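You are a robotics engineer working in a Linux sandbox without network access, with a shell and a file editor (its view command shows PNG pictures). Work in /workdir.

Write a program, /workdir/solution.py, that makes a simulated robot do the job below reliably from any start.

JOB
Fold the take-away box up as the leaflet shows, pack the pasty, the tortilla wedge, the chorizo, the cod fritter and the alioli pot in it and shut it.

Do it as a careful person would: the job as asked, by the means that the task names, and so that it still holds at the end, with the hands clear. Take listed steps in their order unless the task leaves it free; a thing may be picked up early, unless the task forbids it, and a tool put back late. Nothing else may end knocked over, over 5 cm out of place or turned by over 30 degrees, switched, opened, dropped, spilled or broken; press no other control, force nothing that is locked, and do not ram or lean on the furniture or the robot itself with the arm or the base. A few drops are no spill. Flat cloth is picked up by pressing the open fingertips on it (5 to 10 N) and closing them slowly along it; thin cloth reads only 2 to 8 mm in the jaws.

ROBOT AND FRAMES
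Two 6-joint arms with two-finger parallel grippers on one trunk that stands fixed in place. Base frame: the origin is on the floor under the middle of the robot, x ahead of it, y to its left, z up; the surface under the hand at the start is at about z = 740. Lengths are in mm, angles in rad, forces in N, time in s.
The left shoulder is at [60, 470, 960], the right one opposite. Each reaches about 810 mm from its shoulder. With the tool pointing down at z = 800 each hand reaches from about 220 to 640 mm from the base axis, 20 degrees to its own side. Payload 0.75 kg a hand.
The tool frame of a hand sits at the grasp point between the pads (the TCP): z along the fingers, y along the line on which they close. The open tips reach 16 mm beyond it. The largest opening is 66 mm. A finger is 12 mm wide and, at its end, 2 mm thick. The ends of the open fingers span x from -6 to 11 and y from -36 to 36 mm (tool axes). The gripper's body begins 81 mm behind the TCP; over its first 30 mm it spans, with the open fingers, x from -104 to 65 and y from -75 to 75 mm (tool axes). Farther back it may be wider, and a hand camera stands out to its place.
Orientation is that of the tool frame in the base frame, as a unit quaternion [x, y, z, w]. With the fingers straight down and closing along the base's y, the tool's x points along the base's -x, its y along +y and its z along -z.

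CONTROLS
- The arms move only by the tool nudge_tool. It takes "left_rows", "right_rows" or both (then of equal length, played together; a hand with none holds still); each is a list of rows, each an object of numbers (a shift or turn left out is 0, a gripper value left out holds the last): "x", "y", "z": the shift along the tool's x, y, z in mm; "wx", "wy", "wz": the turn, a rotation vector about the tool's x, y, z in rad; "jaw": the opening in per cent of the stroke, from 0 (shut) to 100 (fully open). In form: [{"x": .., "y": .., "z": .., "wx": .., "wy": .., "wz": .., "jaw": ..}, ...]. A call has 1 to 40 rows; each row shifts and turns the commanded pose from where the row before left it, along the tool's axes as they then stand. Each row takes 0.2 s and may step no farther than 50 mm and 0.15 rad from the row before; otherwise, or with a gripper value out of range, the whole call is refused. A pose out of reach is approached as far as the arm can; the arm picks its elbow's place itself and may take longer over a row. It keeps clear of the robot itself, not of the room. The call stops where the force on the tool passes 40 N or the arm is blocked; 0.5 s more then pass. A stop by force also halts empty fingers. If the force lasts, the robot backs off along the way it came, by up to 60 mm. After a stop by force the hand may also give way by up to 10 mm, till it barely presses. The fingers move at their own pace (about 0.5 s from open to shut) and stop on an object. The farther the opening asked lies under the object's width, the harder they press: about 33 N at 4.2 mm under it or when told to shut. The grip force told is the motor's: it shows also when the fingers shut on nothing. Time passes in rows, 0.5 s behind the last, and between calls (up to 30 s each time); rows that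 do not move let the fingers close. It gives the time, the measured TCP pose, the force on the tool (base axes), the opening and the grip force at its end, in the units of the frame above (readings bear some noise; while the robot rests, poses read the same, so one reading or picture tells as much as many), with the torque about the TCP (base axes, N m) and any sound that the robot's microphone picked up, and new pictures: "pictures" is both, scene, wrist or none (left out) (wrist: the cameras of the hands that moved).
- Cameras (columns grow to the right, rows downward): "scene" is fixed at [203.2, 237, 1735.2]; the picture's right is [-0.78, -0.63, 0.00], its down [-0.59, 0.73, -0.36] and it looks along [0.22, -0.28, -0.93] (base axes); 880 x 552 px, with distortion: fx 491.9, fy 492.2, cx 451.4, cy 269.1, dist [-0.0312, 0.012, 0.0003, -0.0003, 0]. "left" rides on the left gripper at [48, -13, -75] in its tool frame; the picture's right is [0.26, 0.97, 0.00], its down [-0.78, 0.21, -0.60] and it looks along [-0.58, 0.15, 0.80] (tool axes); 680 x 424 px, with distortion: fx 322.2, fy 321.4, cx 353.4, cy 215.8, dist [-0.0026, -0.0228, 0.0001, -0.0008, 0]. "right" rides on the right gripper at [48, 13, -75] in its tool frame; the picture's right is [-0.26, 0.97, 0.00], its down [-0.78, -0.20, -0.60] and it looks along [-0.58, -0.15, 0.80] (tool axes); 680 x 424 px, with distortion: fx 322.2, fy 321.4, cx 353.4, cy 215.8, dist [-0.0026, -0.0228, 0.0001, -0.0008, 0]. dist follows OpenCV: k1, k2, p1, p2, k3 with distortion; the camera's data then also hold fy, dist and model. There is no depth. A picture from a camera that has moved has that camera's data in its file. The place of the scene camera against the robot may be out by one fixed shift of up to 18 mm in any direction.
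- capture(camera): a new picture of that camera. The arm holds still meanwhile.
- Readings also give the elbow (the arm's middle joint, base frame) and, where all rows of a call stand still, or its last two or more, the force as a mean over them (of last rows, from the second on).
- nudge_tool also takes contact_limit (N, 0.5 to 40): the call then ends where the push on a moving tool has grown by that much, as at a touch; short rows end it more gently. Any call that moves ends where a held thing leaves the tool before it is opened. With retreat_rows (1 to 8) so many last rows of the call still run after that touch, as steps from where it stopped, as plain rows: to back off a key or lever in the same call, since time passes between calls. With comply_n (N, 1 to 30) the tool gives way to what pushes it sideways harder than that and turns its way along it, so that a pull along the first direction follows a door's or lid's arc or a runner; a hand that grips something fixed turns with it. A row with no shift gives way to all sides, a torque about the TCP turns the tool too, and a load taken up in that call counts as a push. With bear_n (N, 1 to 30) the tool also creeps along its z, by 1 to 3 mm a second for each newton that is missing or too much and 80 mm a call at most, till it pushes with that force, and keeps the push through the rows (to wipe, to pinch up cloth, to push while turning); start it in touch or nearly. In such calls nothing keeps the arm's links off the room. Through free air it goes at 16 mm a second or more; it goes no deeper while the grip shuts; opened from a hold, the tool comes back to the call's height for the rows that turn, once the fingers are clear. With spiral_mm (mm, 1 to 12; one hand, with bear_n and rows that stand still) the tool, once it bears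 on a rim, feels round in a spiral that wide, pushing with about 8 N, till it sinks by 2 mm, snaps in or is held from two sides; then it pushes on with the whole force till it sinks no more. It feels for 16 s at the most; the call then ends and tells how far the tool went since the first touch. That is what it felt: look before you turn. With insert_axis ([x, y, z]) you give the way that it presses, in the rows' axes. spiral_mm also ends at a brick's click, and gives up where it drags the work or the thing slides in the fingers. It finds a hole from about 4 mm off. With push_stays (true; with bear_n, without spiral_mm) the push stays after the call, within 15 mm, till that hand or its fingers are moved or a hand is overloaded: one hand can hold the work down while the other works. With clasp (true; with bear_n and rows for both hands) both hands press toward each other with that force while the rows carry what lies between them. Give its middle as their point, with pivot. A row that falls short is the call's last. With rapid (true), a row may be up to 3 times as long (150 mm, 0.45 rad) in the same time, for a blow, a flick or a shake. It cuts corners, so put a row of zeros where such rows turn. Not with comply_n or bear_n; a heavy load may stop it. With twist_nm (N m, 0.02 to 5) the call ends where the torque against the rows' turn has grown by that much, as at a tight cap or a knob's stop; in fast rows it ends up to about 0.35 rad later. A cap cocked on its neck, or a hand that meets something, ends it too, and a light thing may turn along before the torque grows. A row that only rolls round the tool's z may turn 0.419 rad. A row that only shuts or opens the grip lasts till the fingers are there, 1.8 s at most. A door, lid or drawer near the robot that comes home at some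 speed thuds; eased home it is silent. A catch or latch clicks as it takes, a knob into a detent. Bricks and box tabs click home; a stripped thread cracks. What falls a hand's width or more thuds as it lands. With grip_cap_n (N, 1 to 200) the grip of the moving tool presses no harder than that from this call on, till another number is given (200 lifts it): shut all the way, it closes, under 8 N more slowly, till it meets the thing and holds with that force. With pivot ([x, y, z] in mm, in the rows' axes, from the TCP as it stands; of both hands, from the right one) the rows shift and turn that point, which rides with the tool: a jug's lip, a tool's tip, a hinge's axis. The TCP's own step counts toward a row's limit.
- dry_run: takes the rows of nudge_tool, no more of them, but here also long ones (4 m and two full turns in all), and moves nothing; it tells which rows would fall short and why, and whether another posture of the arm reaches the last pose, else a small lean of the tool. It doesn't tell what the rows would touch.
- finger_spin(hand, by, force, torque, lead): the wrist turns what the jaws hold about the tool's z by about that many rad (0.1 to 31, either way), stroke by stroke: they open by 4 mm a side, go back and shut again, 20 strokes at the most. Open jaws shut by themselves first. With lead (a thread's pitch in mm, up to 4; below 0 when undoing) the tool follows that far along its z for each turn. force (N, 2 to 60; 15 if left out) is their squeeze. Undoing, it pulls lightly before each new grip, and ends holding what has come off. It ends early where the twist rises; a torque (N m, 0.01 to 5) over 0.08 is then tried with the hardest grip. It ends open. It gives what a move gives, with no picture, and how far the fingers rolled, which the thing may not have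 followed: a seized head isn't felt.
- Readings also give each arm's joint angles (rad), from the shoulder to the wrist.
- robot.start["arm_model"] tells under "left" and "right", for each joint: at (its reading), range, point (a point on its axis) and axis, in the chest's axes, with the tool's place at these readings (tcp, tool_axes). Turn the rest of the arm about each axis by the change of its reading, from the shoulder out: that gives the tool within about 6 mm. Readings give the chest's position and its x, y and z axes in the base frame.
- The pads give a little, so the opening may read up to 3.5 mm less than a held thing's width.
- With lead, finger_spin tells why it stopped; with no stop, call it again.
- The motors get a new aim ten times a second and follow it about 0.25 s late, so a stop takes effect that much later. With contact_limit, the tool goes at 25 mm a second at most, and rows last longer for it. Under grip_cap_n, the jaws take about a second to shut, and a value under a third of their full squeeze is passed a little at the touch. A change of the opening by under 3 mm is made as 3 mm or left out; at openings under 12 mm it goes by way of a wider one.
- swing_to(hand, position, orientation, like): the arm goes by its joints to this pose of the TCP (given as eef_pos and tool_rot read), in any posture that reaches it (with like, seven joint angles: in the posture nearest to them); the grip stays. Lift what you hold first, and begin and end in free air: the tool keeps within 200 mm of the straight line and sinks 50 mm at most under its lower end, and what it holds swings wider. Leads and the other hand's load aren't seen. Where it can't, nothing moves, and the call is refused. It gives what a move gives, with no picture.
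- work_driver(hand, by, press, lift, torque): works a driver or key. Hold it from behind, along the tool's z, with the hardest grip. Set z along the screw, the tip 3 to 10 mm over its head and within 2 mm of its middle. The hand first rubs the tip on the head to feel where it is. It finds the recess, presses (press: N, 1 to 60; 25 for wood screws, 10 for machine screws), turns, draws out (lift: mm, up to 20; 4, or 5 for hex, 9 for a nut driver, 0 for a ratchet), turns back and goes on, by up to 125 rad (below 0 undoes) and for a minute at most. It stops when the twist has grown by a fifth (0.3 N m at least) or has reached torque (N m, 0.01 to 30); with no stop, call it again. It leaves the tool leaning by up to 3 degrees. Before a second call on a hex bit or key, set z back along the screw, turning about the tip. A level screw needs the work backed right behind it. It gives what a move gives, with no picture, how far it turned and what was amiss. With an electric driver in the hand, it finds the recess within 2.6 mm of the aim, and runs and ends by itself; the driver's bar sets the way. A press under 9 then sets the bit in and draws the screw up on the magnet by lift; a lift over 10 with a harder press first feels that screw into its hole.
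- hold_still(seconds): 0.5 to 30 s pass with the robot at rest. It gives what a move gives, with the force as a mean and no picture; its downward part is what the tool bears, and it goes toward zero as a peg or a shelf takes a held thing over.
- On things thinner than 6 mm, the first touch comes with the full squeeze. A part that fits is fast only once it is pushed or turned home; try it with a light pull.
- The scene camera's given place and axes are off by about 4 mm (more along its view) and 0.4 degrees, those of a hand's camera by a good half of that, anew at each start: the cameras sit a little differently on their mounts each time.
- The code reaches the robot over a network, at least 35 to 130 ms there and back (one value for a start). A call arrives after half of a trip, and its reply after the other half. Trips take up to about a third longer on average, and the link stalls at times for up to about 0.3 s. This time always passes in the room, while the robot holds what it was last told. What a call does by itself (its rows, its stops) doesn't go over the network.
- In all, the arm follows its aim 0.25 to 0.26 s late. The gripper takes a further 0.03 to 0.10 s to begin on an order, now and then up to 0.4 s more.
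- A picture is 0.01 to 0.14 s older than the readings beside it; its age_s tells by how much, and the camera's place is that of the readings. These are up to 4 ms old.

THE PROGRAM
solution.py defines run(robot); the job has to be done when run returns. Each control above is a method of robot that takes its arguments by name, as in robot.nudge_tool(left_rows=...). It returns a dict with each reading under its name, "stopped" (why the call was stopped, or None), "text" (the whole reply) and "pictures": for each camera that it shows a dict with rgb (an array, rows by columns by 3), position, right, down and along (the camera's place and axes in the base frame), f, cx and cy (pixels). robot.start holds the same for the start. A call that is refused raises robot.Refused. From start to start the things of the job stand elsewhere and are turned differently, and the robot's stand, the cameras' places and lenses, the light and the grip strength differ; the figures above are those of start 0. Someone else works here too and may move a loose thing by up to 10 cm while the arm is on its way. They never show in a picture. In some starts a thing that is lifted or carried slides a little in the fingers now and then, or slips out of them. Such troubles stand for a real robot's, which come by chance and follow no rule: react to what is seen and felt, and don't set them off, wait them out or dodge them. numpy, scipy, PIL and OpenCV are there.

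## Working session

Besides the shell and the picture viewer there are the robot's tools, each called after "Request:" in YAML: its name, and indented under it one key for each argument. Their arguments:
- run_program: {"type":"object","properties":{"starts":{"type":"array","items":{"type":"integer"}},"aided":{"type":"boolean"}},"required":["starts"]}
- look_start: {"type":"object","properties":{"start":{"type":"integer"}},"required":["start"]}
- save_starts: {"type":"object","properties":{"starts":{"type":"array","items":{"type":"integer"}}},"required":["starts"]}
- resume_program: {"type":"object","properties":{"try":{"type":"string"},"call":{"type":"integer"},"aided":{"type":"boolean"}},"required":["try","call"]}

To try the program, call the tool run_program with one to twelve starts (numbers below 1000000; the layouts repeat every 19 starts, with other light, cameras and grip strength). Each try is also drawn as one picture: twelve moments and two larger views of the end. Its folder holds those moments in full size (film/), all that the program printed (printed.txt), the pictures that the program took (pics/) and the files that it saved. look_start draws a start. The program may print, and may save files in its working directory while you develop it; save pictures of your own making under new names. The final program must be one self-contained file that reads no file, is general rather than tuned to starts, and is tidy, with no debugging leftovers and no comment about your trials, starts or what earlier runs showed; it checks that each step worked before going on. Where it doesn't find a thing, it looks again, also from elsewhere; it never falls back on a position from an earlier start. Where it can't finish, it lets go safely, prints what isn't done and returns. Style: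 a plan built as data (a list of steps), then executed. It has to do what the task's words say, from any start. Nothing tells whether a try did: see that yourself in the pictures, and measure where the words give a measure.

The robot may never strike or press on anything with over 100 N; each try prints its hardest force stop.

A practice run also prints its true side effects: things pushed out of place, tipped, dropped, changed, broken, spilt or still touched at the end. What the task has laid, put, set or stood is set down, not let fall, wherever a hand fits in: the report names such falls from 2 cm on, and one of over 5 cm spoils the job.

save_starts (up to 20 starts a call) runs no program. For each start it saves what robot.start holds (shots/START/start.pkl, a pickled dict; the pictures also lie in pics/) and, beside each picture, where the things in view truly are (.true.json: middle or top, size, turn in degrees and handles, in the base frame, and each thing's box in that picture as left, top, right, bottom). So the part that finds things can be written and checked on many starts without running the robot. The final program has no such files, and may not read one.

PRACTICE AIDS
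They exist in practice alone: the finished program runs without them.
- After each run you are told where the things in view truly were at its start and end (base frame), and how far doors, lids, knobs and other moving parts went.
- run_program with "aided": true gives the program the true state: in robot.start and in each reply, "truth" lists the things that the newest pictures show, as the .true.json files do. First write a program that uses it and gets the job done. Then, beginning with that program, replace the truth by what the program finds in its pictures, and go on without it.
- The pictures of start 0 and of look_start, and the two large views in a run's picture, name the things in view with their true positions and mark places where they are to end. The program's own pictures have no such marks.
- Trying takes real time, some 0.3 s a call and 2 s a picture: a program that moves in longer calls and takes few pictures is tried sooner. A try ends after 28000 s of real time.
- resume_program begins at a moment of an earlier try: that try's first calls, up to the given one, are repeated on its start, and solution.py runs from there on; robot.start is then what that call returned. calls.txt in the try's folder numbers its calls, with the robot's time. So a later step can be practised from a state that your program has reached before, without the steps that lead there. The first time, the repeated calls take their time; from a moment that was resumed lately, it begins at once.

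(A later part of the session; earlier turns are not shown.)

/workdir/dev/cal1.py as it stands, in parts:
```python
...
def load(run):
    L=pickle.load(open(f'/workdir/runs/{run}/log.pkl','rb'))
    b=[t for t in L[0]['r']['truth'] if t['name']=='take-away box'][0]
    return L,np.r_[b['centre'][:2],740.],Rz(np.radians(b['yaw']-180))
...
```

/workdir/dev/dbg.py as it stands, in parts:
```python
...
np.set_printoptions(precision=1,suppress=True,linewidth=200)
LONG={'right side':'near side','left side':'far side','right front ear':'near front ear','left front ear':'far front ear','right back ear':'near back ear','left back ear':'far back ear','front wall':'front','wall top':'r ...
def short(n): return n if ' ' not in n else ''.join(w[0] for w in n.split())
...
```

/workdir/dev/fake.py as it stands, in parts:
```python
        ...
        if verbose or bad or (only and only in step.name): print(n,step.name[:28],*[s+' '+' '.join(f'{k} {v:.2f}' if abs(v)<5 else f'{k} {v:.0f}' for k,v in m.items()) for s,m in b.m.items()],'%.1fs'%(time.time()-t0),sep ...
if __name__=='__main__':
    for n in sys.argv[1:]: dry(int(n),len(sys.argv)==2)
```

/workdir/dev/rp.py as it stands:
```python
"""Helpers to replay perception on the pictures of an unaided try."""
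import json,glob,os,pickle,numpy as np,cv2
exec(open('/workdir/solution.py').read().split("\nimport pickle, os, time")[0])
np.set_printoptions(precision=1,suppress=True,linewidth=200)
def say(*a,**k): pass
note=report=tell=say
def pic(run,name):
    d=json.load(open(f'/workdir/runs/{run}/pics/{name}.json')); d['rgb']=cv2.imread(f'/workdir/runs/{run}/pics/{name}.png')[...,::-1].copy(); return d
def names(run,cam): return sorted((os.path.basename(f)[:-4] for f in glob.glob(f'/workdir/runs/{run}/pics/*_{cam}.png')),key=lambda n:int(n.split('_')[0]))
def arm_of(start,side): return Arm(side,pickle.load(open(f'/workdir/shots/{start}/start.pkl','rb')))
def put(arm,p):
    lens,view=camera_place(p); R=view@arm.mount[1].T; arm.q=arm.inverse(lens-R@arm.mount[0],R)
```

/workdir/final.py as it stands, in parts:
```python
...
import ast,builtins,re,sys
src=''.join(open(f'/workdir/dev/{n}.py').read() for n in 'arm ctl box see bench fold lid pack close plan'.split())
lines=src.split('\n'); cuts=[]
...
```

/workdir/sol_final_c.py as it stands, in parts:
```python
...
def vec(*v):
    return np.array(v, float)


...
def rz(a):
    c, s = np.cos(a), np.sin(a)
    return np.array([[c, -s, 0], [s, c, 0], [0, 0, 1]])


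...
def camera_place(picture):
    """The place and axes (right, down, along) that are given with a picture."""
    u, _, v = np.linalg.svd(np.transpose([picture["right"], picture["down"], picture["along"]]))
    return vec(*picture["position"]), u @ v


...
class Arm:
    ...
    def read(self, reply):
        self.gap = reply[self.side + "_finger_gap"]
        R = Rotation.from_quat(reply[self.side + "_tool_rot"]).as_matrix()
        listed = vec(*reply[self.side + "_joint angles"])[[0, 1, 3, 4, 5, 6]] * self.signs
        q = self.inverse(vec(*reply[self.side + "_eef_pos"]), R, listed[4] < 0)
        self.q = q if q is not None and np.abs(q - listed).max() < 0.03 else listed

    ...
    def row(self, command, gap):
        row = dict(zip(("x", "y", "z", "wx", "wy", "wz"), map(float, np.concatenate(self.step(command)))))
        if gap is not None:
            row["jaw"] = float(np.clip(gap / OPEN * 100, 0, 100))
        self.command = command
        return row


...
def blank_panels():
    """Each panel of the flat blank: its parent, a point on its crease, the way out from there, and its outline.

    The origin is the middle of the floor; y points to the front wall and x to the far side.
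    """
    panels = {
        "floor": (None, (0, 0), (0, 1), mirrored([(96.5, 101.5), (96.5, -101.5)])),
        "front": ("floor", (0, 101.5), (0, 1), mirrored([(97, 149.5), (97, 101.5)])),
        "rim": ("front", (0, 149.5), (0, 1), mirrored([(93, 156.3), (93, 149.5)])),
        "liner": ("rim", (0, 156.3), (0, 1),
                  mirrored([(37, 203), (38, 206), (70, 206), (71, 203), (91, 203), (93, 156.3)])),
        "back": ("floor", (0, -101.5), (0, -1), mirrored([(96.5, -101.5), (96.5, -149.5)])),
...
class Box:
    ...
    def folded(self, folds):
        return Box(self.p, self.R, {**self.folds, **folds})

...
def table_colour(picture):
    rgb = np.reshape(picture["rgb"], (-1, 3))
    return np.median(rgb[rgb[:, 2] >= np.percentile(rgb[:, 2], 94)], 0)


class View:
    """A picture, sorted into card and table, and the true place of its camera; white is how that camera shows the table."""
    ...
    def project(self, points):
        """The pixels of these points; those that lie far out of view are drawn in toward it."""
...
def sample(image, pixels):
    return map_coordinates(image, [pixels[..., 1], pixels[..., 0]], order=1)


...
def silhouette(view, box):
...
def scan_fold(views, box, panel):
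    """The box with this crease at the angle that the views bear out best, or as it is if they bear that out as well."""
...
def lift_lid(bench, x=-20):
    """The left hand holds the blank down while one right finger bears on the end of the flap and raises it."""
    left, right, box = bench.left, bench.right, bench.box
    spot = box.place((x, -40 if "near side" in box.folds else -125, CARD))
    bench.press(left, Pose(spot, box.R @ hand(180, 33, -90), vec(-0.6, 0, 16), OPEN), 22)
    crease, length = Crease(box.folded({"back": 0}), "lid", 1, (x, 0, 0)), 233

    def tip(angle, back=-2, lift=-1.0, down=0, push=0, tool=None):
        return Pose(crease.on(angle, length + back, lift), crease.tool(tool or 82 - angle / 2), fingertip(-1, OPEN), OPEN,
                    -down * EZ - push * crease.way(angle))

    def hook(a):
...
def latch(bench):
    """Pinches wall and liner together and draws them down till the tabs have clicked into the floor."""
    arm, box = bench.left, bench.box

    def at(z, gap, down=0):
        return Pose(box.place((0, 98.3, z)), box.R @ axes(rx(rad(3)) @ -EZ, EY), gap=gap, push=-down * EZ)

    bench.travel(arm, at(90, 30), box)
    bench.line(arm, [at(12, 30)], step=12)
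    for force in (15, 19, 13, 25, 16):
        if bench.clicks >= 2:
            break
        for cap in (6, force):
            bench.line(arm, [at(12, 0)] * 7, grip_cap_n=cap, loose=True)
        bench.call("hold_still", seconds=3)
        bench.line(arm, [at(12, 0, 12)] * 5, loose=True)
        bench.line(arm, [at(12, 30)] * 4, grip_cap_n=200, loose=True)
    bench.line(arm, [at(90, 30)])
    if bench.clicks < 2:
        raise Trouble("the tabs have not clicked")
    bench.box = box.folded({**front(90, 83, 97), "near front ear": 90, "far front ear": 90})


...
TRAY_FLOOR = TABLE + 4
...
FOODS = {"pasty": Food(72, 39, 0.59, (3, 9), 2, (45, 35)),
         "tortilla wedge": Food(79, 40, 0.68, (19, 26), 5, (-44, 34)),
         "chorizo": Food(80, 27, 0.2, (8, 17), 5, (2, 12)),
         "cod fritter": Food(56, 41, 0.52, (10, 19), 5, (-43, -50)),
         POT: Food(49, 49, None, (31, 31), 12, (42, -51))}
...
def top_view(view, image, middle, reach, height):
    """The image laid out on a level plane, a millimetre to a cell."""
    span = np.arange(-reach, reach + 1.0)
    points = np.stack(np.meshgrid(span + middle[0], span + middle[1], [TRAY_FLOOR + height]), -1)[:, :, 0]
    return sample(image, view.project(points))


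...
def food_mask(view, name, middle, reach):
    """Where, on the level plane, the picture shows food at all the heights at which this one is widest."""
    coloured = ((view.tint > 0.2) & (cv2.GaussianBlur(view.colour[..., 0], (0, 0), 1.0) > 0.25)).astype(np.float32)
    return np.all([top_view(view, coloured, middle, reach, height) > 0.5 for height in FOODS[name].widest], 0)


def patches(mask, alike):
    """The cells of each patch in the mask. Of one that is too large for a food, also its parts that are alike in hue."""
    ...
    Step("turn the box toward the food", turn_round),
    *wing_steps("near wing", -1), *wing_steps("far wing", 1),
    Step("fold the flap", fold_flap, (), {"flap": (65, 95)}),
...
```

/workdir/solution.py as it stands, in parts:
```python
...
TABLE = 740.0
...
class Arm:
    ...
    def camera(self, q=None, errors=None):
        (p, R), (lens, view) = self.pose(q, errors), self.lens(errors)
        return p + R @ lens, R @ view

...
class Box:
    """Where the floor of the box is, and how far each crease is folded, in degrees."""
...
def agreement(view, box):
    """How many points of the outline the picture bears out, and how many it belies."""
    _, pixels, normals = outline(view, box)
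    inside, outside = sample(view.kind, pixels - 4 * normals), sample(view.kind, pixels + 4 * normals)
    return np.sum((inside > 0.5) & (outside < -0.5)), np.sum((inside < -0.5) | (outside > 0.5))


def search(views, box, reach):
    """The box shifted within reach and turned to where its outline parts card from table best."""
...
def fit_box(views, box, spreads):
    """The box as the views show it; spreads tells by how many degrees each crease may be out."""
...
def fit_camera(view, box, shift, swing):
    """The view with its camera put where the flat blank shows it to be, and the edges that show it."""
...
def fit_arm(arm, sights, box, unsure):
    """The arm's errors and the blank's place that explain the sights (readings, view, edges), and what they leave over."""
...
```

```bash
cd /workdir/dev && cat > w1.py <<'E'
import sys
exec(open('rp.py').read())
def white_of(run,cam): return table_colour(pic(run,names(run,cam)[1 if names(run,cam)[0].startswith('000') else 0]))
for run,ns,mid in (('115_start417',('353','357','359','380'),(390,-255)),('115_start415',('354','356','377','396','398'),(340,-305))):
    w=white_of(run,'right')
    for n in ns:
        p=pic(run,n+'_right'); v=View(p,camera_place(p),w)
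        name='tortilla wedge'; middle=vec(*mid,744); reach=70
        red, green, blue = cv2.split(cv2.GaussianBlur(v.colour, (0, 0), 1.0))
        hues, tints = (top_view(v, image, middle, reach, FOODS[name].widest[1]) for image in ((green - blue) / np.maximum(red - blue, 0.05), v.tint))
        print(run,n,w,table_colour(p),end=' ')
        for cells in patches(food_mask(v,name,middle,reach),np.abs(hues-FOODS[name].hue)<.25):
            across, along = np.linalg.eigh(np.cov(cells.T))[1].T
            h=np.median(hues[cells[:, 1], cells[:, 0]])
            if h>.55: print('L %.0f W %.0f hue %.2f tint %.3f'%(np.ptp(cells@along),np.ptp(cells@across),h,np.median(tints[cells[:,1],cells[:,0]])),cells.mean(0)-reach,end=' | ')
        print()
E
python3 w1.py
```

```text
115_start417 353 [195. 221. 202.] [174. 199. 181.] L 79 W 37 hue 0.69 tint 0.297 [  3.8 -13.5] | 
115_start417 357 [195. 221. 202.] [202. 228. 209.] L 73 W 38 hue 0.66 tint 0.227 [ -2.7 -16.5] | 
115_start417 359 [195. 221. 202.] [178. 202. 183.] L 37 W 31 hue 0.66 tint 0.223 [ -1.2 -28.9] | 
115_start417 380 [195. 221. 202.] [189. 215. 195.] L 36 W 30 hue 0.66 tint 0.222 [ -1.8 -29.1] | 
115_start415 354 [161. 183. 170.] [164. 187. 173.] L 77 W 37 hue 0.66 tint 0.230 [ 1.3 -5.5] | 
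115_start415 356 [161. 183. 170.] [161. 183. 169.] L 74 W 37 hue 0.65 tint 0.216 [ 0.8 -8.8] | 
115_start415 377 [161. 183. 170.] [158. 180. 166.] L 74 W 37 hue 0.65 tint 0.217 [ 1.1 -6.7] | 
115_start415 396 [161. 183. 170.] [154. 176. 162.] L 77 W 37 hue 0.66 tint 0.234 [ 1.3 -5.4] | 
115_start415 398 [161. 183. 170.] [168. 191. 176.] L 75 W 37 hue 0.65 tint 0.217 [ 1.  -7.8] | 
```

```bash
cd /workdir/dev && grep -l "rp.py" *.py; cat $(grep -l "rp.py" *.py | grep -v w1 | tail -1) | head -40; sed -n 76,200p arm.py; cat ctl.py
```

```text
g1.py
g2.py
g3.py
g4.py
w1.py
import sys
exec(open('rp.py').read()); ims=[]
for n in sys.argv[1:]:
    st=pickle.load(open(f'/workdir/shots/{n}/start.pkl','rb')); p=st['pictures']['scene']; view=View(p,camera_place(p),table_colour(p))
    box=fit_box([view],search([view],Box(vec(470,250,TABLE),np.eye(3)),220),{})
    im=np.hstack([p['rgb'],np.repeat((view.kind[...,None]*127+128).astype(np.uint8),3,2)]).copy()
    _,px,nm=outline(view,box); inside,outside=sample(view.kind,px-4*nm),sample(view.kind,px+4*nm)
    for (x,y),a,b in zip(px,inside,outside): cv2.circle(im,(int(x)+880,int(y)),2,(255,0,0) if a<-.5 else (255,0,255) if b>.5 else (0,200,0),-1)
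    ims.append(cv2.resize(im,None,fx=.7,fy=.7,interpolation=cv2.INTER_AREA)); print(n,table_colour(p))
cv2.imwrite('/tmp/a.png',np.vstack(ims)[...,::-1])
def hand(closing, lean=0.0, toward=0.0):
    """Tool axes, in degrees: pointing down and closing along one bearing, then pointed toward another."""
    upright = axes(-EZ, rz(rad(closing)) @ EX)
    return turn(-(rz(rad(toward)) @ EY) * rad(lean)) @ upright


def camera_place(picture):
    """The place and axes (right, down, along) that are given with a picture."""
    u, _, v = np.linalg.svd(np.transpose([picture["right"], picture["down"], picture["along"]]))
    return vec(*picture["position"]), u @ v


# ---------------------------------------------------------------- the arms

JOINT_RANGE = np.array([[-3.054, 3.054], [-1.815, 1.2217], [0.035, 3.107],
                        [-3.054, 3.054], [-1.8326, 2.199], [-3.054, 3.054]])
UPPER_ARM, FOREARM, WRIST_TO_TCP = vec(59.55, 0, 300), 300.0, 199.7
COMPLIANCE = vec(7.6, 3.2, 3.0, 14, 4.5, 30) / 1000  # rad per N m
OPEN = 66.0


def fingertip(finger, gap):
    """Middle of a fingertip's inner edge in the tool frame; finger is -1, 1, or 0 for the point between."""
    return vec(4.2, finger * max(gap / 2 - 0.4, 0), 16)


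def hand_balls(gap):
    """Balls that enclose the hand, in the tool frame: middle and radius."""
    fingers = [(x, side * (gap / 2 + y), z, r) for side in (-1, 1)
               for x, y, z, r in ((4, 2, 11, 6), (4, 5, -4, 11), (2, 9, -26, 17), (0, 12, -55, 23))]
    body = [(0, y, -103, 30) for y in (-48, 0, 48)] + [(48, y, -80, 22) for y in (-15, 15)]
    return np.array(fingers + body + [(-45, 0, -108, 30), (-78, 0, -108, 28), (0, 0, -150, 40)], float)


class Pose(NamedTuple):
    """A point of the tool (local) is to be at this point, with these axes and this opening, and to push so hard."""
    point: np.ndarray
    axes: np.ndarray
    local: np.ndarray = fingertip(0, 0)
    gap: float = None
    push: np.ndarray = np.zeros(3)

    def raised(self, height):
        return self._replace(point=self.point + height * EZ)

    def drawn_back(self, length):
        return self._replace(point=self.point - length * self.axes[:, 2])


class Arm:
    """One arm: its kinematics, how it differs from its readings, and how it trails its command."""

    def __init__(self, side, reply):
        self.side = side
        model = reply["arm_model"][side]
        self.shoulder = vec(*model["point"][1]) + np.round(reply["chest position"], -1)
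        self.signs = vec(-1, 1, 1, -1, 1, -1) if side == "left" else np.ones(6)
        self.errors = np.zeros(15)  # joint offsets, shift of the base, shift and turn of the camera
        self.read(reply)
        self.take_command(self.q)
        (p, R), (lens, view) = self.forward(self.q), camera_place(reply["pictures"][side])
        self.mount = R.T @ (lens - p), R.T @ view

    def read(self, reply):
        self.gap = reply[self.side + "_finger_gap"]
        R = Rotation.from_quat(reply[self.side + "_tool_rot"]).as_matrix()
        listed = vec(*reply[self.side + "_joint angles"])[[0, 1, 3, 4, 5, 6]] * self.signs
        q = self.inverse(vec(*reply[self.side + "_eef_pos"]), R, listed[4] < 0)
        self.q = q if q is not None and np.abs(q - listed).max() < 0.03 else listed

    def chain(self, q):
        """Points on the six axes, their directions, and the tool's pose."""
        waist = rz(q[0])
        upper = waist @ ry(q[1])
        fore = upper @ ry(q[2])
        rolled = fore @ rz(q[3])
        R = rolled @ ry(q[4]) @ rz(q[5])
        elbow = self.shoulder + upper @ UPPER_ARM
        wrist = elbow + fore[:, 2] * FOREARM
        points = [self.shoulder, self.shoulder, elbow, wrist, wrist, wrist]
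        directions = [EZ, waist[:, 1], waist[:, 1], fore[:, 2], rolled[:, 1], R[:, 2]]
        return points, directions, wrist + R[:, 2] * WRIST_TO_TCP, R

    def forward(self, q):
        return self.chain(q)[2:]

    def inverse(self, p, R, flipped=False):
        w = p - R[:, 2] * WRIST_TO_TCP - self.shoulder
        length, crook = np.linalg.norm(UPPER_ARM), np.arctan2(UPPER_ARM[0], UPPER_ARM[2])
        cosine = (w @ w - length ** 2 - FOREARM ** 2) / (2 * length * FOREARM)
        if abs(cosine) > 1:
            return None
        bend = np.arccos(cosine)
        q0 = np.arctan2(w[1], w[0])
        q1 = (np.arctan2(np.hypot(w[0], w[1]), w[2]) - crook
              - np.arctan2(FOREARM * np.sin(bend), length + FOREARM * cosine))
        M = (rz(q0) @ ry(q1 + bend + crook)).T @ R
        q3, q4, q5 = np.arctan2(M[1, 2], M[0, 2]), np.arccos(np.clip(M[2, 2], -1, 1)), np.arctan2(M[2, 1], -M[2, 0])
        if flipped:
            q3, q4, q5 = wrap(q3 + np.pi), -q4, wrap(q5 + np.pi)
        return vec(q0, q1, bend + crook, q3, q4, q5)

    def pose(self, q=None, errors=None):
        """Where the tool truly is at these readings."""
        e = self.errors if errors is None else errors
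        p, R = self.forward((self.q if q is None else q) + e[:6])
        return p + e[6:9], R

    def lens(self, errors=None):
        """Where the hand's camera truly sits in the tool frame."""
        e = self.errors if errors is None else errors
        return self.mount[0] + e[9:12], turn(e[12:15]) @ self.mount[1]

    def camera(self, q=None, errors=None):
        (p, R), (lens, view) = self.pose(q, errors), self.lens(errors)
        return p + R @ lens, R @ view

    def shortfall(self):
        """How far the tool is held off from where it was sent."""
        return np.linalg.norm(self.pose()[0] - self.pose(self.aim)[0])

    def balls(self, q, gap):
        points, _, p, R = self.chain(q + self.errors[:6])
        local = hand_balls(gap)
        middles = np.vstack([p + local[:, :3] @ R.T, np.linspace(points[3], points[2], 5)])


STAND = vec(-400, -900, 0), vec(170, 900, 833)
FOOD_TOP = TABLE + 37


class Rig:
    """The robot: moves its arms and takes its pictures."""

    def __init__(self, robot):
        self.robot = robot
        self.arms = {side: Arm(side, robot.start) for side in ("left", "right")}
        self.left, self.right = self.arms.values()
        self.reply, self.clicks = robot.start, 0
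        self.far = 590.0  # the table is known to be free up to this x, and the leaflet behind it leans back
        self.tray = -80.0  # the food stands to the right of this y

    def call(self, name, **arguments):
        try:
            self.reply = getattr(self.robot, name)(**arguments)
        except self.robot.Refused as refusal:
            raise Trouble(f"the robot refuses: {refusal}") from None
        self.clicks += str(self.reply.get("heard")).count("click")
        for arm in self.arms.values():
            arm.read(self.reply)
        return self.reply

    def anchor(self, arm):
        """Gives the arm an absolute command where it stands, so that the rows have a known origin."""
        q = arm.q - sum(arm.lag(arm.q)) / 2
        p, R = arm.forward(q)
        like = np.insert(q * arm.signs, 2, 0.0)
        self.call("swing_to", hand=arm.side, position=p.tolist(), like=like.tolist(),
                  orientation=Rotation.from_matrix(R).as_quat().tolist())
        arm.take_command(q)

    def play(self, paths, loose=False, **options):
        """Runs each arm along its path of (joint readings, point that pushes, push, opening).

        With loose, it is no mishap that the card slips from between the fingers.
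        """
        first, last = 0, len(next(iter(paths.values())))
        while first < last:
            rows, marks = {arm: [] for arm in paths}, []
            while first < last and len(marks) < 37:
                commands = {arm: arm.plan(*path[first][:3]) for arm, path in paths.items()}
                sizes = [np.linalg.norm(arm.step(command), axis=1) / (47, 0.14) for arm, command in commands.items()]
                count = int(np.max(sizes)) + 1
                for arm, command in commands.items():
                    rows[arm] += [arm.row(q, paths[arm][first][3]) for q in np.linspace(arm.command, command, count + 1)[1:]]
                marks += [first] * count
                first += 1
            reply = self.call("nudge_tool", **{arm.side + "_rows": rows[arm] for arm in paths}, **options)
            stop = reply["stopped"] or next((reply[key] for key in reply if "out of reach" in key), None)
            if not stop:
                continue
            idle = {arm: [(arm.aim, arm.pushed_at, arm.push, None)] * 2 for arm in self.arms.values() if arm not in paths}
            for arm in self.arms.values():  # a stop drops the commands of both arms
                self.anchor(arm)
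            if idle:
                self.play(idle, loose=True)
            if not (loose and "left the tool" in stop):
                raise Trouble(stop)
            row = re.search(r"row (\d+)", stop)
            first = marks[min(int(row[1]), len(marks)) - 1 if row else 0]

    def together(self, moves, step=20.0, **options):
        """Moves each tool straight through its poses, in step with the other."""
        paths = {arm: [] for arm in moves}
        now = {arm: (*arm.pose(arm.aim), arm.push) for arm in moves}
        for poses in zip(*moves.values()):
            count = 1
            for (p, R, before), (target, Q, local, _, push) in zip(now.values(), poses):
                count = max(count, np.linalg.norm(target - p - R @ local) / step, np.linalg.norm(push - before) / 7,
                            np.linalg.norm(turn_vector(R.T @ Q)) * max(150 / step, 9))
            count = int(np.ceil(count))
            for arm, (target, Q, local, gap, push) in zip(moves, poses):
                p, R, before = now[arm]
                start, swing = p + R @ local, turn_vector(R.T @ Q)
                for t in np.arange(1, count + 1) / count:
                    S, point, force = R @ turn(swing * t), start + (target - start) * t, before + (push - before) * t
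                    q = arm.reach(point - S @ local, S)
                    paths[arm].append((q, point, force, gap))
                now[arm] = target - Q @ local, Q, push
        self.play(paths, **options)

    def line(self, arm, poses, **options):
        self.together({arm: poses}, **options)

    def clearance(self, arm, gap, box, fingers=True):
        """A function that tells, for a list of postures, how far the arm keeps from all that is known to be there."""
        other = self.right if arm is self.left else self.left
        middles, radii = other.balls(other.q, other.gap)
        card = box.distances() if box else None

        def measure(postures):
            points, sizes = map(np.concatenate, zip(*(arm.balls(q, gap) for q in postures)))
            behind = np.maximum(self.far - points[:, 0] + 0.36 * (points[:, 2] - TABLE), self.tray - points[:, 1])
            rooms = [points[:, 2] - TABLE, behind * 0.94,
                     block_distance(points, *STAND), block_distance(points, vec(200, -450, 0), vec(700, self.tray, FOOD_TOP)),
                     (np.linalg.norm(points[:, None] - middles, axis=2) - radii).min(1),
                     block_distance(points, arm.shoulder - 130 * EZ, arm.shoulder + 30 * EZ) - 100]
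            room = np.min(rooms + ([card(points)] if card else []), 0) - sizes
            return room.reshape(len(postures), -1)[:, 0 if fingers else 8:].min(1)

        return measure

    def ease(self, arm, poses):
        """How far these poses keep from the arm's limits and from obstacles: 1 is ample, and under 0 won't do."""
        path = [arm.posture(pose) for pose in poses]
        if any(q is None for q in path):
            return -np.inf
        q = np.array(path)
        limits = np.minimum(q - JOINT_RANGE[:, 0], JOINT_RANGE[:, 1] - q).min()
        return min(limits / 0.2, (q[:, 2].min() - 0.35) / 0.2, (q[:, 4].min() - 0.15) / 0.3,
                   (0.8 - np.abs(np.diff(q, axis=0)).max(initial=0)) / 0.3, self.clearance(arm, 30, None, False)(q).min() / 20)

    def travel(self, arm, pose, box):
        """Goes through free air, joint by joint evenly, and by way of other postures where something is in the way."""
        start, goal = arm.aim, arm.reach(pose.point - pose.axes @ pose.local, pose.axes)
        measure = self.clearance(arm, max(arm.gap, pose.gap or 0), box)
        ends = measure([start, goal])

        def postures(vias):
            corners, path = [start, *vias, goal], []
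            for a, b in zip(corners, corners[1:]):
                count = int(np.ceil(max(np.abs(b - a)[:3].sum() / 0.07, np.abs(b - a)[3:].sum() / 0.1, 1)))
                path += list(np.linspace(a, b, count + 1)[1:])
            return path

        def shortfall(path):
            rows = np.arange(1, len(path) + 1)
            wanted = np.minimum(np.minimum(ends[0] - 2 + 2 * rows, ends[1] - 2 + 2 * (len(path) - rows)), 35)
            return (wanted - measure(path)).max()

        def drawn(q):
            p, R = arm.pose(q)
            ways = [arm.solve(p + up * EZ - back * R[:, 2], R) for up, back in ((50, 0), (110, 0), (0, 60), (170, 0))]
            return [way for way in ways if way is not None] + [q - lift * vec(0, 1, 0, 0, 0, 0) for lift in (0.2, 0.4)]

        firsts, lasts = drawn(start), drawn(goal)
        routes = [[]] + [[q] for q in firsts + lasts] + [[a, b] for a in firsts for b in lasts]
        routes += [[a, (a + b) / 2 - vec(0, lift, 0, 0, 0, 0), b] for a in firsts for b in lasts for lift in (0.25, 0.5)]
        best, least = None, np.inf
        for path in sorted(map(postures, routes), key=len):
            short = shortfall(path) if np.min(path, 0)[1] > -1.2 else np.inf
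            if short < least:
                best, least = path, short
            if least <= 0:
                break
        if least > 25:
            raise Trouble(f"the {arm.side} hand finds no free way")
        self.play({arm: [(q, None, np.zeros(3), pose.gap) for q in best]})
        note(f'  [short {arm.shortfall():.0f}]' if arm.shortfall() > 6 else '', end='')
        if arm.shortfall() > 12:  # an overloaded arm drops its command even where no call is stopped
            self.anchor(arm)
            self.play({arm: [(goal, None, np.zeros(3), pose.gap)] * 2})
```

Request:
save_starts:
  starts: [400,401,402,403,404,405,406,407,408,409,410,411,412,413,414,415,416,417,418,419]

```text
shots/400: start.pkl, pics/000_scene.true.json, pics/000_right.true.json, pics/000_left.true.json
shots/401: start.pkl, pics/000_scene.true.json, pics/000_right.true.json, pics/000_left.true.json
shots/402: start.pkl, pics/000_scene.true.json, pics/000_right.true.json, pics/000_left.true.json
shots/403: start.pkl, pics/000_scene.true.json, pics/000_right.true.json, pics/000_left.true.json
shots/404: start.pkl, pics/000_scene.true.json, pics/000_right.true.json, pics/000_left.true.json
shots/405: start.pkl, pics/000_scene.true.json, pics/000_right.true.json, pics/000_left.true.json
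shots/406: start.pkl, pics/000_scene.true.json, pics/000_right.true.json, pics/000_left.true.json
shots/407: start.pkl, pics/000_scene.true.json, pics/000_right.true.json, pics/000_left.true.json
shots/408: start.pkl, pics/000_scene.true.json, pics/000_right.true.json, pics/000_left.true.json
shots/409: start.pkl, pics/000_scene.true.json, pics/000_right.true.json, pics/000_left.true.json
shots/410: start.pkl, pics/000_scene.true.json, pics/000_right.true.json, pics/000_left.true.json
shots/411: start.pkl, pics/000_scene.true.json, pics/000_right.true.json, pics/000_left.true.json
shots/412: start.pkl, pics/000_scene.true.json, pics/000_right.true.json, pics/000_left.true.json
shots/413: start.pkl, pics/000_scene.true.json, pics/000_right.true.json, pics/000_left.true.json
shots/414: start.pkl, pics/000_scene.true.json, pics/000_right.true.json, pics/000_left.true.json
shots/415: start.pkl, pics/000_scene.true.json, pics/000_right.true.json, pics/000_left.true.json
shots/416: start.pkl, pics/000_scene.true.json, pics/000_right.true.json, pics/000_left.true.json
shots/417: start.pkl, pics/000_scene.true.json, pics/000_right.true.json, pics/000_left.true.json
shots/418: start.pkl, pics/000_scene.true.json, pics/000_right.true.json, pics/000_left.true.json
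shots/419: start.pkl, pics/000_scene.true.json, pics/000_right.true.json, pics/000_left.true.json
```

Request:
save_starts:
  starts: [420,421,422,423,300,301,302,303,304,305,306,307,308,309,310,311]

```text
shots/420: start.pkl, pics/000_scene.true.json, pics/000_right.true.json, pics/000_left.true.json
shots/421: start.pkl, pics/000_scene.true.json, pics/000_right.true.json, pics/000_left.true.json
shots/422: start.pkl, pics/000_scene.true.json, pics/000_right.true.json, pics/000_left.true.json
shots/423: start.pkl, pics/000_scene.true.json, pics/000_right.true.json, pics/000_left.true.json
shots/300: start.pkl, pics/000_scene.true.json, pics/000_right.true.json, pics/000_left.true.json
shots/301: start.pkl, pics/000_scene.true.json, pics/000_right.true.json, pics/000_left.true.json
shots/302: start.pkl, pics/000_scene.true.json, pics/000_right.true.json, pics/000_left.true.json
shots/303: start.pkl, pics/000_scene.true.json, pics/000_right.true.json, pics/000_left.true.json
shots/304: start.pkl, pics/000_scene.true.json, pics/000_right.true.json, pics/000_left.true.json
shots/305: start.pkl, pics/000_scene.true.json, pics/000_right.true.json, pics/000_left.true.json
shots/306: start.pkl, pics/000_scene.true.json, pics/000_right.true.json, pics/000_left.true.json
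shots/307: start.pkl, pics/000_scene.true.json, pics/000_right.true.json, pics/000_left.true.json
shots/308: start.pkl, pics/000_scene.true.json, pics/000_right.true.json, pics/000_left.true.json
shots/309: start.pkl, pics/000_scene.true.json, pics/000_right.true.json, pics/000_left.true.json
shots/310: start.pkl, pics/000_scene.true.json, pics/000_right.true.json, pics/000_left.true.json
shots/311: start.pkl, pics/000_scene.true.json, pics/000_right.true.json, pics/000_left.true.json
```

```bash
cd /workdir && ls runs/115_start421/pics | grep png | head -34 | tr '\n' ' '; sed -n 1,70p dev/lid.py; df -h . | tail -1
```

```text
000_left.png 000_right.png 000_scene.png 003_scene.png 006_left.png 010_left.png 013_left.png 016_left.png 019_left.png 022_left.png 025_left.png 028_left.png 030_left.png 033_left.png 036_left.png 039_left.png 043_scene.png 046_left.png 046_scene.png 049_right.png 051_right.png 054_right.png 056_right.png 059_right.png 063_right.png 066_right.png 068_right.png 071_right.png 073_right.png 076_right.png 079_left.png 079_scene.png 081_scene.png 088_left.png 

# ---------------------------------------------------------------- folding the lid

def pin(bench, arm):
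    """Holds the floor down with both fingertips, leaning away from the lid, unless the hand does so already."""
    if not arm.push.any():
        poses = [Pose(bench.box.place((0, -30, CARD)), R, vec(-0.6 if R[2, 0] > 0 else 8.9, 0, 16), OPEN)
                 for R in (bench.box.R @ hand(closing, 28, -90) for closing in (0, 180))]
        bench.press(arm, max(poses, key=lambda pose: bench.ease(arm, [pose])), 24)


def raise_back(bench):
    """With the floor pinned, the right hand works the back wall up by way of the lid, and then lets go of that."""
    right = bench.right
    box, flap = bring(bench, 395, 140)

    def at(wall, lid, bend):
        return flap(box.folded({"back": wall, "lid": lid, "flap": bend}))

    pin(bench, bench.left); say('pinned')
    now = [box.folds.get(panel, 0) for panel in ("back", "lid", "flap")]
    bench.line(right, sweep(at, [now, (25, 36, 0), (58, 25, -9)], 3.5)); say('top', right)
    bench.call("hold_still", seconds=3)
    bench.line(right, sweep(at, [(58, 25, -9), (28, 28, 0)], 3.5)); say('down', right)
    last = at(28, 28, 0)._replace(gap=OPEN)
    bench.line(right, [last] * 3 + [last.drawn_back(45)], loose=True); say('free', right)
    bench.box, bench.way_down = box.folded({"back": 20, "lid": 25, "flap": 0}), []
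    bench.lift_off(bench.left)
    park(bench, right)


def lid_place(bench, x=395):
    """Where the box stands with its front to the right, for the work on the lid."""
    return bench.box.lying(x, max(30, bench.tray + 125), -180)


def take_by_side(bench, way):
    """The left hand takes the box by a side wall through these places on the table."""
    arm, goal = bench.left, way[-1]

    def at(box, z, gap=None):
        return Pose(box.place((97, -45, z)), box.R @ hand(180), gap=gap)

    bench.approach(arm, at(bench.box, 90, 34))
    bench.line(arm, [at(bench.box, 24)], step=15)
    bench.line(arm, [at(bench.box, 24, 0)] * 3, grip_cap_n=200); say('shut')
    check_grip(arm, "side")
    for part in np.array_split(np.array(way), 4):
        bench.line(arm, [at(box, 27) for box in part])
        bench.box = part[-1]
    bench.line(arm, [at(goal, 24)] + [at(goal, 24, 34)] * 3 + [at(goal, 95)], step=15); say('free')


def turn_round(bench):
    """Turns the box, the lid passing on the robot's side, till its front faces the food."""
    box, goal = bench.box, lid_place(bench)
    start = (box.yaw - 90) % -360 + 90
    turned = goal.p[0], max(goal.p[1], min(box.p[1], 110)), -180
    way = [box.lying(x + (440 - x) * np.sin(rad(yaw)) ** 2, y, yaw) for x, y, yaw in np.linspace((*box.p[:2], start), turned, 25)]
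    take_by_side(bench, way + [goal])
    bench.vantage = 400, 100, 68
    if not lies_at(bench.look("lid"), goal, 20, 8):
        raise Trouble("the box has not come round")


def is_astray(bench):
    return not lies_at(bench.box, lid_place(bench, 370), 32, 11)


/dev/vda        252G  7.5G   74G  10% /
```

```bash
cd /workdir/dev && cat > cal.py <<'E'
"""Replays the calibration of an unaided try from its pictures (cached)."""
exec(open('/workdir/dev/rp.py').read().replace("open('/workdir/solution.py').read().split(\"\\nimport pickle, os, time\")[0]","''.join(open(f'/workdir/dev/{n}.py').read() for n in 'arm ctl box see bench fold lid pack close plan'.split())"))
def short(n): return n
def calibration(run):
    start=int(run.split('start')[1]); f=f'/tmp/cal_{run}.pkl'
    arms={s:arm_of(start,s) for s in ('left','right')}
    if not os.path.exists(f):
        sc=names(run,'scene'); white={'scene':table_colour(pic(run,sc[0]))}; place=camera_place(pic(run,sc[0]))
        L=names(run,'left')[1:13]; num=lambda n:int(n.split('_')[0])
        p=pic(run,[n for n in sc if num(n)<num(L[0])][-1]); v=View(p,place,white['scene'])
        box=fit_box([v],search([v],Box(vec(470,250,TABLE),np.eye(3)),220),{})
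        for side,ns in (('left',L),('right',names(run,'right')[1:11])):
            arm=arms[side]; blank=box; sights=[]
            for n in ns:
                p=pic(run,n); white.setdefault(side,table_colour(p)); put(arm,p)
                view,edges=fit_camera(View(p,arm.camera(),white[side]),box,12,0.04); a,b=agreement(view,box)
                if a>40 and b<.1*a:
                    sights.append((arm.q,view,edges)); arm.errors,box,mis=fit_arm(arm,sights,blank,1 if side=='left' else .01)
            if side=='left':
                p=pic(run,[n for n in sc if num(n)>num(L[-1])][0]); place=fit_camera(View(p,place,white['scene']),box,12,0.007)[0].place
        pickle.dump(({s:a.errors for s,a in arms.items()},white,place),open(f,'wb'))
    errors,white,place=pickle.load(open(f,'rb'))
    for s in arms: arms[s].errors=errors[s]
    def view(n):
        cam=n.split('_')[1]; p=pic(run,n)
        if cam=='scene': return View(p,place,white[cam])
        put(arms[cam],p); return View(p,arms[cam].camera(),white[cam])
    return view
RUNS=sorted(os.path.basename(r) for k in ('100','114','115') for r in glob.glob(f'/workdir/runs/{k}_start*'))
if __name__=='__main__' and len(__import__('sys').argv)>1 and __import__('sys').argv[1] in '01':
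    for r in RUNS[int(__import__('sys').argv[1])::2]: calibration(r)
E
export OMP_NUM_THREADS=1 OPENBLAS_NUM_THREADS=1; time (python3 cal.py 0 & python3 cal.py 1; wait); ls /tmp/cal_* | wc -l
```

```text
36
real	3m2.597s
user	5m52.197s
sys	0m2.522s
```

```bash
cd /workdir/dev && cat > w2.py <<'E'
import sys
exec(open('cal.py').read().split("if __name__")[0])
num=lambda n:int(n.split('_')[0])
OPENF={'near side':89,'far side':89,'far back ear':88,'near back ear':88,'far front ear':90,'near front ear':90,'front':89.5,'rim':81,'liner':98,'back':14,'lid':21,'near wing':91,'far wing':91,'flap':77}
def before(run,view):
    f=f'/tmp/pre_{run}.pkl'
    if not os.path.exists(f):
        last=num(names(run,'right')[-1]); n=[n for n in names(run,'left') if num(n)<last][-1]; vs=[view(n),view(n.replace('left','scene'))]
        box=Box(vec(376,25,TABLE),rz(np.pi),OPENF); box=fit_box(vs,search(vs,box,40),{k:(7 if k in('back','lid','flap') else 2) for k in OPENF}); box=fit_box(vs,box,dict.fromkeys(OPENF,2))
        pickle.dump((box.p,box.R,box.folds),open(f,'wb'))
    return Box(*pickle.load(open(f,'rb')))
def finals(run):
    last=num(names(run,'right')[-1]); return [n for n in names(run,'left') if num(n)>last]
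if __name__=='__main__':
  for run in RUNS[int(sys.argv[1])::2]:
    if run=='115_start417': continue
    view=calibration(run); pre=before(run,view); n=finals(run)[0]; views=[view(n),view(n.replace('left','scene'))]
    b0=pre.folded({'back':89,'lid':92,'flap':87}); changed=('back','lid','flap')
    spreads={**dict.fromkeys(b0.folds,2),**dict.fromkeys(changed,10)}; box=fit_box(views,b0,spreads); out=['%.0f/%.0f/%.0f'%tuple(box.folds[k] for k in changed)]
    for panel in changed:
        s=scan_fold(views,box,panel); box=fit_box(views,s,spreads); out.append('%s%.0f/%.0f/%.0f'%('*' if s is not box and s.folds[panel]%8==0 else '',*(box.folds[k] for k in changed)))
    print(run[4:],n[:3],pre.p[:2],box.p[:2]-pre.p[:2],*out,np.sum([agreement(v,box) for v in views],0),'z %.0f'%(box.place((0,-342,0),'lid')[2]-TABLE),flush=True)
E
export OMP_NUM_THREADS=1 OPENBLAS_NUM_THREADS=1; (python3 w2.py 0 > /tmp/o0 & python3 w2.py 1 > /tmp/o1; wait); sort /tmp/o0 /tmp/o1
```

```text
start300 478 [375.7  22.7] [-7.9 -6.6] 88/92/87 88/92/87 88/92/87 88/92/87 [254   0] z 51
start301 465 [376.4  21.1] [ 0.1 -4. ] 87/81/88 87/81/87 87/81/86 87/81/85 [297   1] z 90
start302 476 [378.5  23. ] [-0.2 -3.4] 88/92/87 88/92/87 *87/81/86 87/81/85 [324   0] z 89
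start303 453 [375.1  25.2] [-1.3 -3.7] 89/92/87 89/92/87 89/92/87 89/92/87 [366   4] z 47
start304 461 [375.5  19.1] [-5.5 -7.3] 91/92/87 91/92/87 91/92/87 91/92/87 [350   0] z 41
start305 446 [376.4  19.8] [-4.1 -3. ] 88/92/87 88/92/87 88/92/87 88/92/87 [216   0] z 52
start306 455 [377.7  21.2] [-0.5 -6.4] 88/92/87 88/92/87 88/92/87 88/92/87 [229   0] z 51
start307 450 [374.5  21.6] [ 0.2 -6.7] 89/92/87 89/92/87 89/92/87 89/92/87 [244   0] z 47
start308 447 [378.3  22.8] [-2.5 -5.8] 91/92/87 91/92/87 91/92/87 91/92/87 [311   1] z 39
start309 451 [378.5  23.1] [-0.8 -5.6] 87/92/87 87/92/87 87/92/87 87/92/87 [369   4] z 53
start310 450 [379.8  24. ] [-2.1 -7.8] 88/92/87 88/92/87 87/92/87 87/92/87 [247   0] z 53
start311 441 [376.9  22.6] [-1.8 -6.3] 89/92/87 89/92/87 89/92/87 89/92/87 [302   2] z 46
start400 456 [380.3  23.1] [-1.5 -1.5] 87/92/87 87/92/87 87/92/87 87/92/87 [202   1] z 53
start401 460 [379.7  21.2] [-1.3  0. ] 89/92/87 89/92/87 89/92/87 89/92/87 [233   1] z 48
start402 451 [374.9  21. ] [-2.8  0.3] 89/92/87 89/92/87 89/92/87 89/92/87 [184   1] z 48
start403 476 [379.7  24.5] [ 0.1 -2.1] 89/92/87 89/92/87 89/92/87 89/92/87 [353   6] z 48
start404 455 [380.3  23.4] [-2.4 -1.8] 90/92/87 90/92/87 90/92/87 90/92/87 [318   0] z 44
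start405 474 [377.2  21.2] [-0.8 -0.2] 84/92/87 84/88/87 84/88/87 84/88/87 [285   1] z 76
start406 460 [377.8  24.9] [-2.5 -1.3] 87/92/87 86/87/87 86/87/87 86/87/87 [440   1] z 72
start407 465 [376.6  25.8] [-0.5 -1.4] 87/92/87 87/92/87 87/92/87 87/92/87 [367   1] z 53
start408 457 [378.3  20.1] [ 1.  -1.6] 88/92/87 88/92/87 88/92/87 88/92/87 [213   0] z 50
start409 452 [377.4  23.4] [-1.9 -0.6] 88/92/87 88/92/87 88/92/87 88/92/87 [350   1] z 50
start410 485 [376.8  24. ] [-0.2 -0.4] 86/92/87 86/92/87 86/92/87 86/92/87 [331   2] z 57
start411 479 [377.1  22.7] [-2.5 -0.5] 89/92/87 89/92/87 89/92/87 89/92/87 [257   0] z 48
start412 480 [377.7  35.8] [ 0.2 -5.7] 91/92/87 91/92/87 91/92/87 91/92/87 [217   1] z 43
start413 464 [376.4  24.6] [-4.6  0.5] 87/92/87 87/92/87 87/92/87 87/92/87 [328   1] z 53
start414 444 [378.9  20.9] [ 1.1 -0.5] 85/88/87 85/87/87 86/87/87 86/87/87 [248   0] z 74
start415 497 [376.9  24.5] [-2.8 -1.8] 88/92/87 88/92/87 88/92/87 88/92/87 [349   0] z 51
start416 450 [377.6  22.3] [ 0.6 -0.7] 89/92/87 89/92/87 89/92/87 89/92/87 [377   0] z 48
start418 454 [377.9  23.9] [-2.3  0.8] 89/92/87 89/92/87 89/92/87 89/92/87 [280   1] z 48
start419 455 [379.6  22.7] [-1.1  0. ] 87/92/87 87/92/87 87/92/87 87/92/87 [224   1] z 53
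start420 458 [375.2  21.8] [ 0.6 -0.8] 88/92/87 88/92/87 88/92/87 88/92/87 [216   1] z 50
start421 458 [376.9  22.2] [3.6 0.4] 88/85/87 93/83/87 100/78/87 104/76/87 [260  18] z 51
start422 466 [376.1  22.3] [-2.1 -0.3] 88/92/87 89/92/87 89/92/87 89/92/87 [345   0] z 48
start423 484 [378.6  22.7] [ 0.8 -1.5] 89/92/87 89/92/87 89/92/87 89/92/87 [353   0] z 48
```

```bash
cd /workdir/dev && cat > w3.py <<'E'
import sys
exec(open('w2.py').read().split("if __name__=='__main__':")[0])
rows=[]
for run,n in (('115_start421','458'),('115_start422','466'),('114_start406','460'),('100_start302','476')):
    view=calibration(run); pre=before(run,view); views=[view(n+'_left'),view(n+'_scene')]
    b0=pre.folded({'back':88,'lid':93,'flap':87}); box=fit_box(views,b0,{}); row=[]
    for v,cam in zip(views,('left','scene')):
        c=v.project(box.place((0,0,30))).astype(int); r=130 if cam=='left' else 90
        k=np.repeat((v.kind[...,None]*127+128).astype(np.uint8),3,2); im=pic(run,f'{n}_{cam}')['rgb']
        cs,_=cv2.findContours(silhouette(v,box).astype(np.uint8),cv2.RETR_EXTERNAL,cv2.CHAIN_APPROX_NONE); cv2.drawContours(k,cs,-1,(255,0,0),1)
        for a in (im,k): row.append(cv2.resize(np.pad(a,((r,r),(r,r),(0,0)))[c[1]:c[1]+2*r,c[0]:c[0]+2*r],(300,300)))
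    rows.append(np.hstack(row)); print(run,box.p[:2],box.yaw,[agreement(v,box) for v in views])
cv2.imwrite('/tmp/a.png',np.vstack(rows)[...,::-1])
E
python3 w3.py
```

```text
115_start421 [346.1  41.2] 179.2454917540837 [(np.int64(44), np.int64(78)), (np.int64(22), np.int64(106))]
115_start422 [346.6  37.9] 179.56175093408334 [(np.int64(44), np.int64(76)), (np.int64(0), np.int64(118))]
114_start406 [346.6  42. ] 179.27307590348605 [(np.int64(43), np.int64(97)), (np.int64(28), np.int64(81))]
100_start302 [351.9  16.8] -178.69214244062405 [(np.int64(44), np.int64(97)), (np.int64(31), np.int64(126))]
```

View /tmp/a.png

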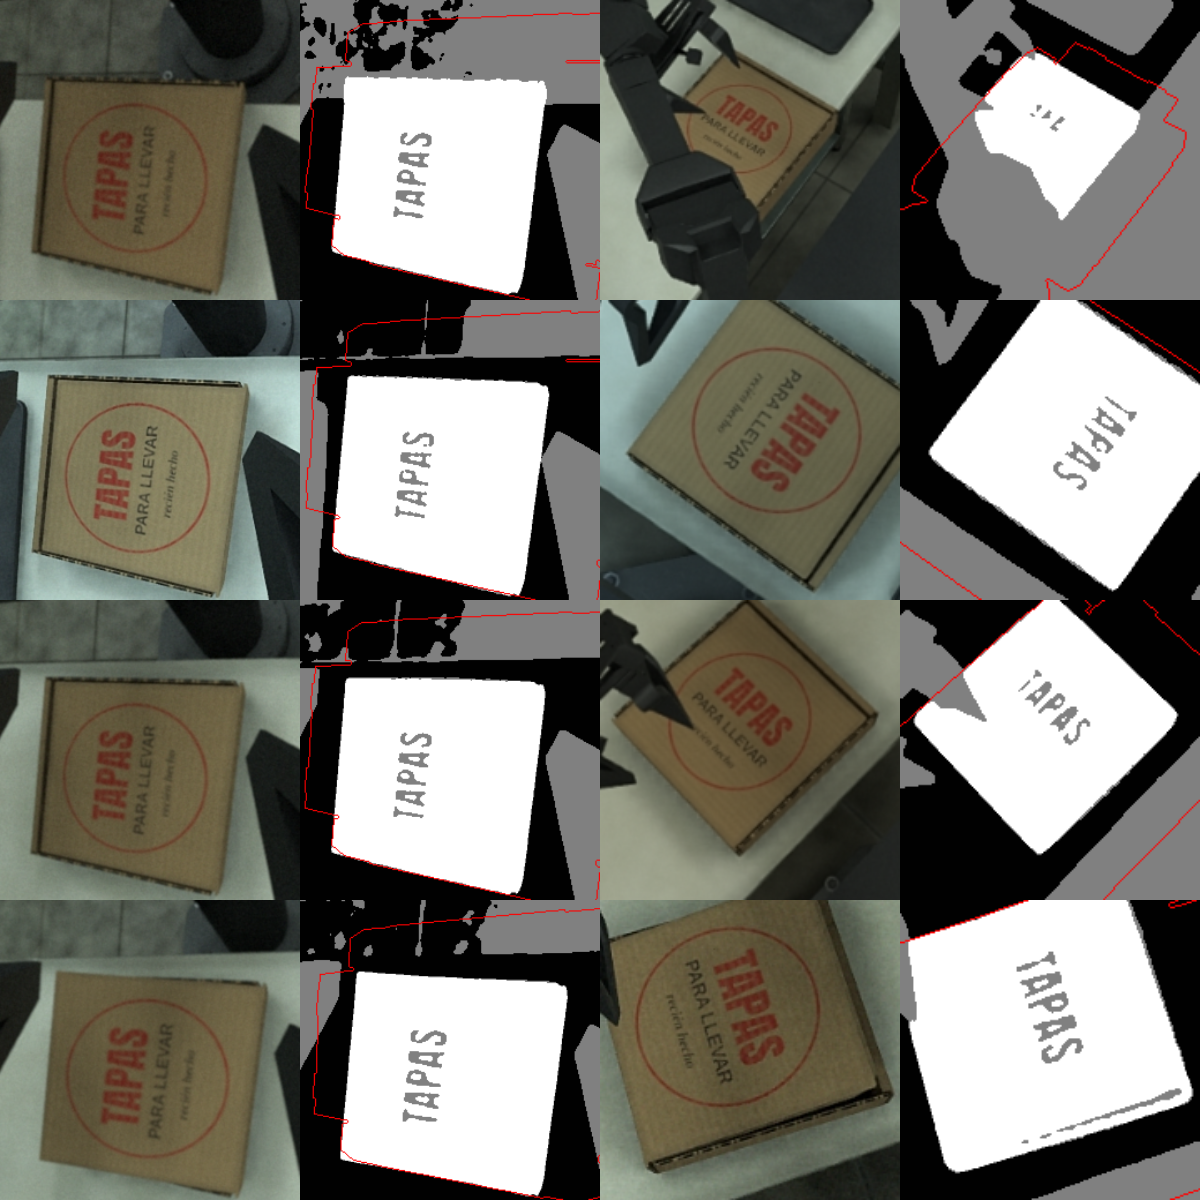

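```bash
cd /workdir/dev; cat > w4.py <<'E'
import sys
exec(open('w2.py').read().split("if __name__=='__main__':")[0])
def starts(run):
    s=int(run.split('start')[1]); T={}
    for f in glob.glob(f'/workdir/shots/{s}/pics/*.true.json'):
        d=json.load(open(f)); d=d if isinstance(d,list) else d.get('things',d)
        for t in d: T[t['name']]=t
    x,y=T['black order tray']['centre'][:2]
    return {n:vec(x+dx,y,TRAY_FLOOR) for n,dx in zip(FOODS,(-122,-60,2,60,122))}
if __name__=='__main__':
  out=[]
  for run in RUNS[int(sys.argv[1])::2]:
    view=calibration(run); pre=before(run,view); S=starts(run)
    for n in names(run,'right')[11:]:
        v=view(n); r,g,b=cv2.split(cv2.GaussianBlur(v.colour,(0,0),1.0)); feats=(v.tint,(g-b)/np.maximum(r-b,.05),(g-b)/(r+g+b+.03),r)
        def grab(label,P):
            px=v.project(P); ok=((px>3)&(px<(676,420))).all()
            if ok:
                F=np.array([sample(f,px) for f in feats]).T
                out.append((run,n,label,F))
        d=np.stack(np.meshgrid(np.arange(-6,7,2.),np.arange(-18,19,3.),[0]),-1).reshape(-1,3)
        for name in list(FOODS)[:4]:
            grab(name,S[name]+d+(0,0,FOODS[name].widest[1]+(0 if name[0]=='t' else 7)))
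        if num(n)>300:
            for P,panel in (((0,-70,3),'floor'),((-20,75,3),'floor'),((0,-230,3),'lid'),((0,-125,3),'back'),((0,125,0),'front'),((120,0,3),'far side'),((-120,0,3),'near side')):
                grab('card '+panel,pre.place(vec(*P)+d*.6,panel))
  pickle.dump(out,open(f'/tmp/col{sys.argv[1]}.pkl','wb'))
E
export OMP_NUM_THREADS=1 OPENBLAS_NUM_THREADS=1; (python3 w4.py 0 & python3 w4.py 1; wait); python3 - <<'E'
import pickle,numpy as np
from collections import defaultdict
np.set_printoptions(precision=3,suppress=True,linewidth=200)
D=defaultdict(list)
for k in '01':
    for run,n,l,F in pickle.load(open(f'/tmp/col{k}.pkl','rb')):
        if F[:,0].min()>.1 and F[:,3].min()>.25 and np.ptp(F[:,1])<.3: D[l].append(np.median(F,0))
for l,A in sorted(D.items()):
    A=np.array(A); print(f'{l:15s}',len(A),*[n+str(np.percentile(A[:,i],(0,2,50,98,100))) for i,n in enumerate(('tint','hue','yel','red'))][:3])
E
```

```text
Traceback (most recent call last):
  File "/workdir/dev/w4.py", line 13, in <module>
    view=calibration(run); pre=before(run,view); S=starts(run)
                                                   ~~~~~~^^^^^
  File "/workdir/dev/w4.py", line 8, in starts
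    x,y=T['black order tray']['centre'][:2]
        ~^^^^^^^^^^^^^^^^^^^^
KeyError: 'black order tray'
Traceback (most recent call last):
  File "/workdir/dev/w4.py", line 13, in <module>
    view=calibration(run); pre=before(run,view); S=starts(run)
                                                   ~~~~~~^^^^^
  File "/workdir/dev/w4.py", line 8, in starts
    x,y=T['black order tray']['centre'][:2]
        ~^^^^^^^^^^^^^^^^^^^^
KeyError: 'black order tray'
Traceback (most recent call last):
  File "<stdin>", line 6, in <module>
FileNotFoundError: [Errno 2] No such file or directory: '/tmp/col0.pkl'
```

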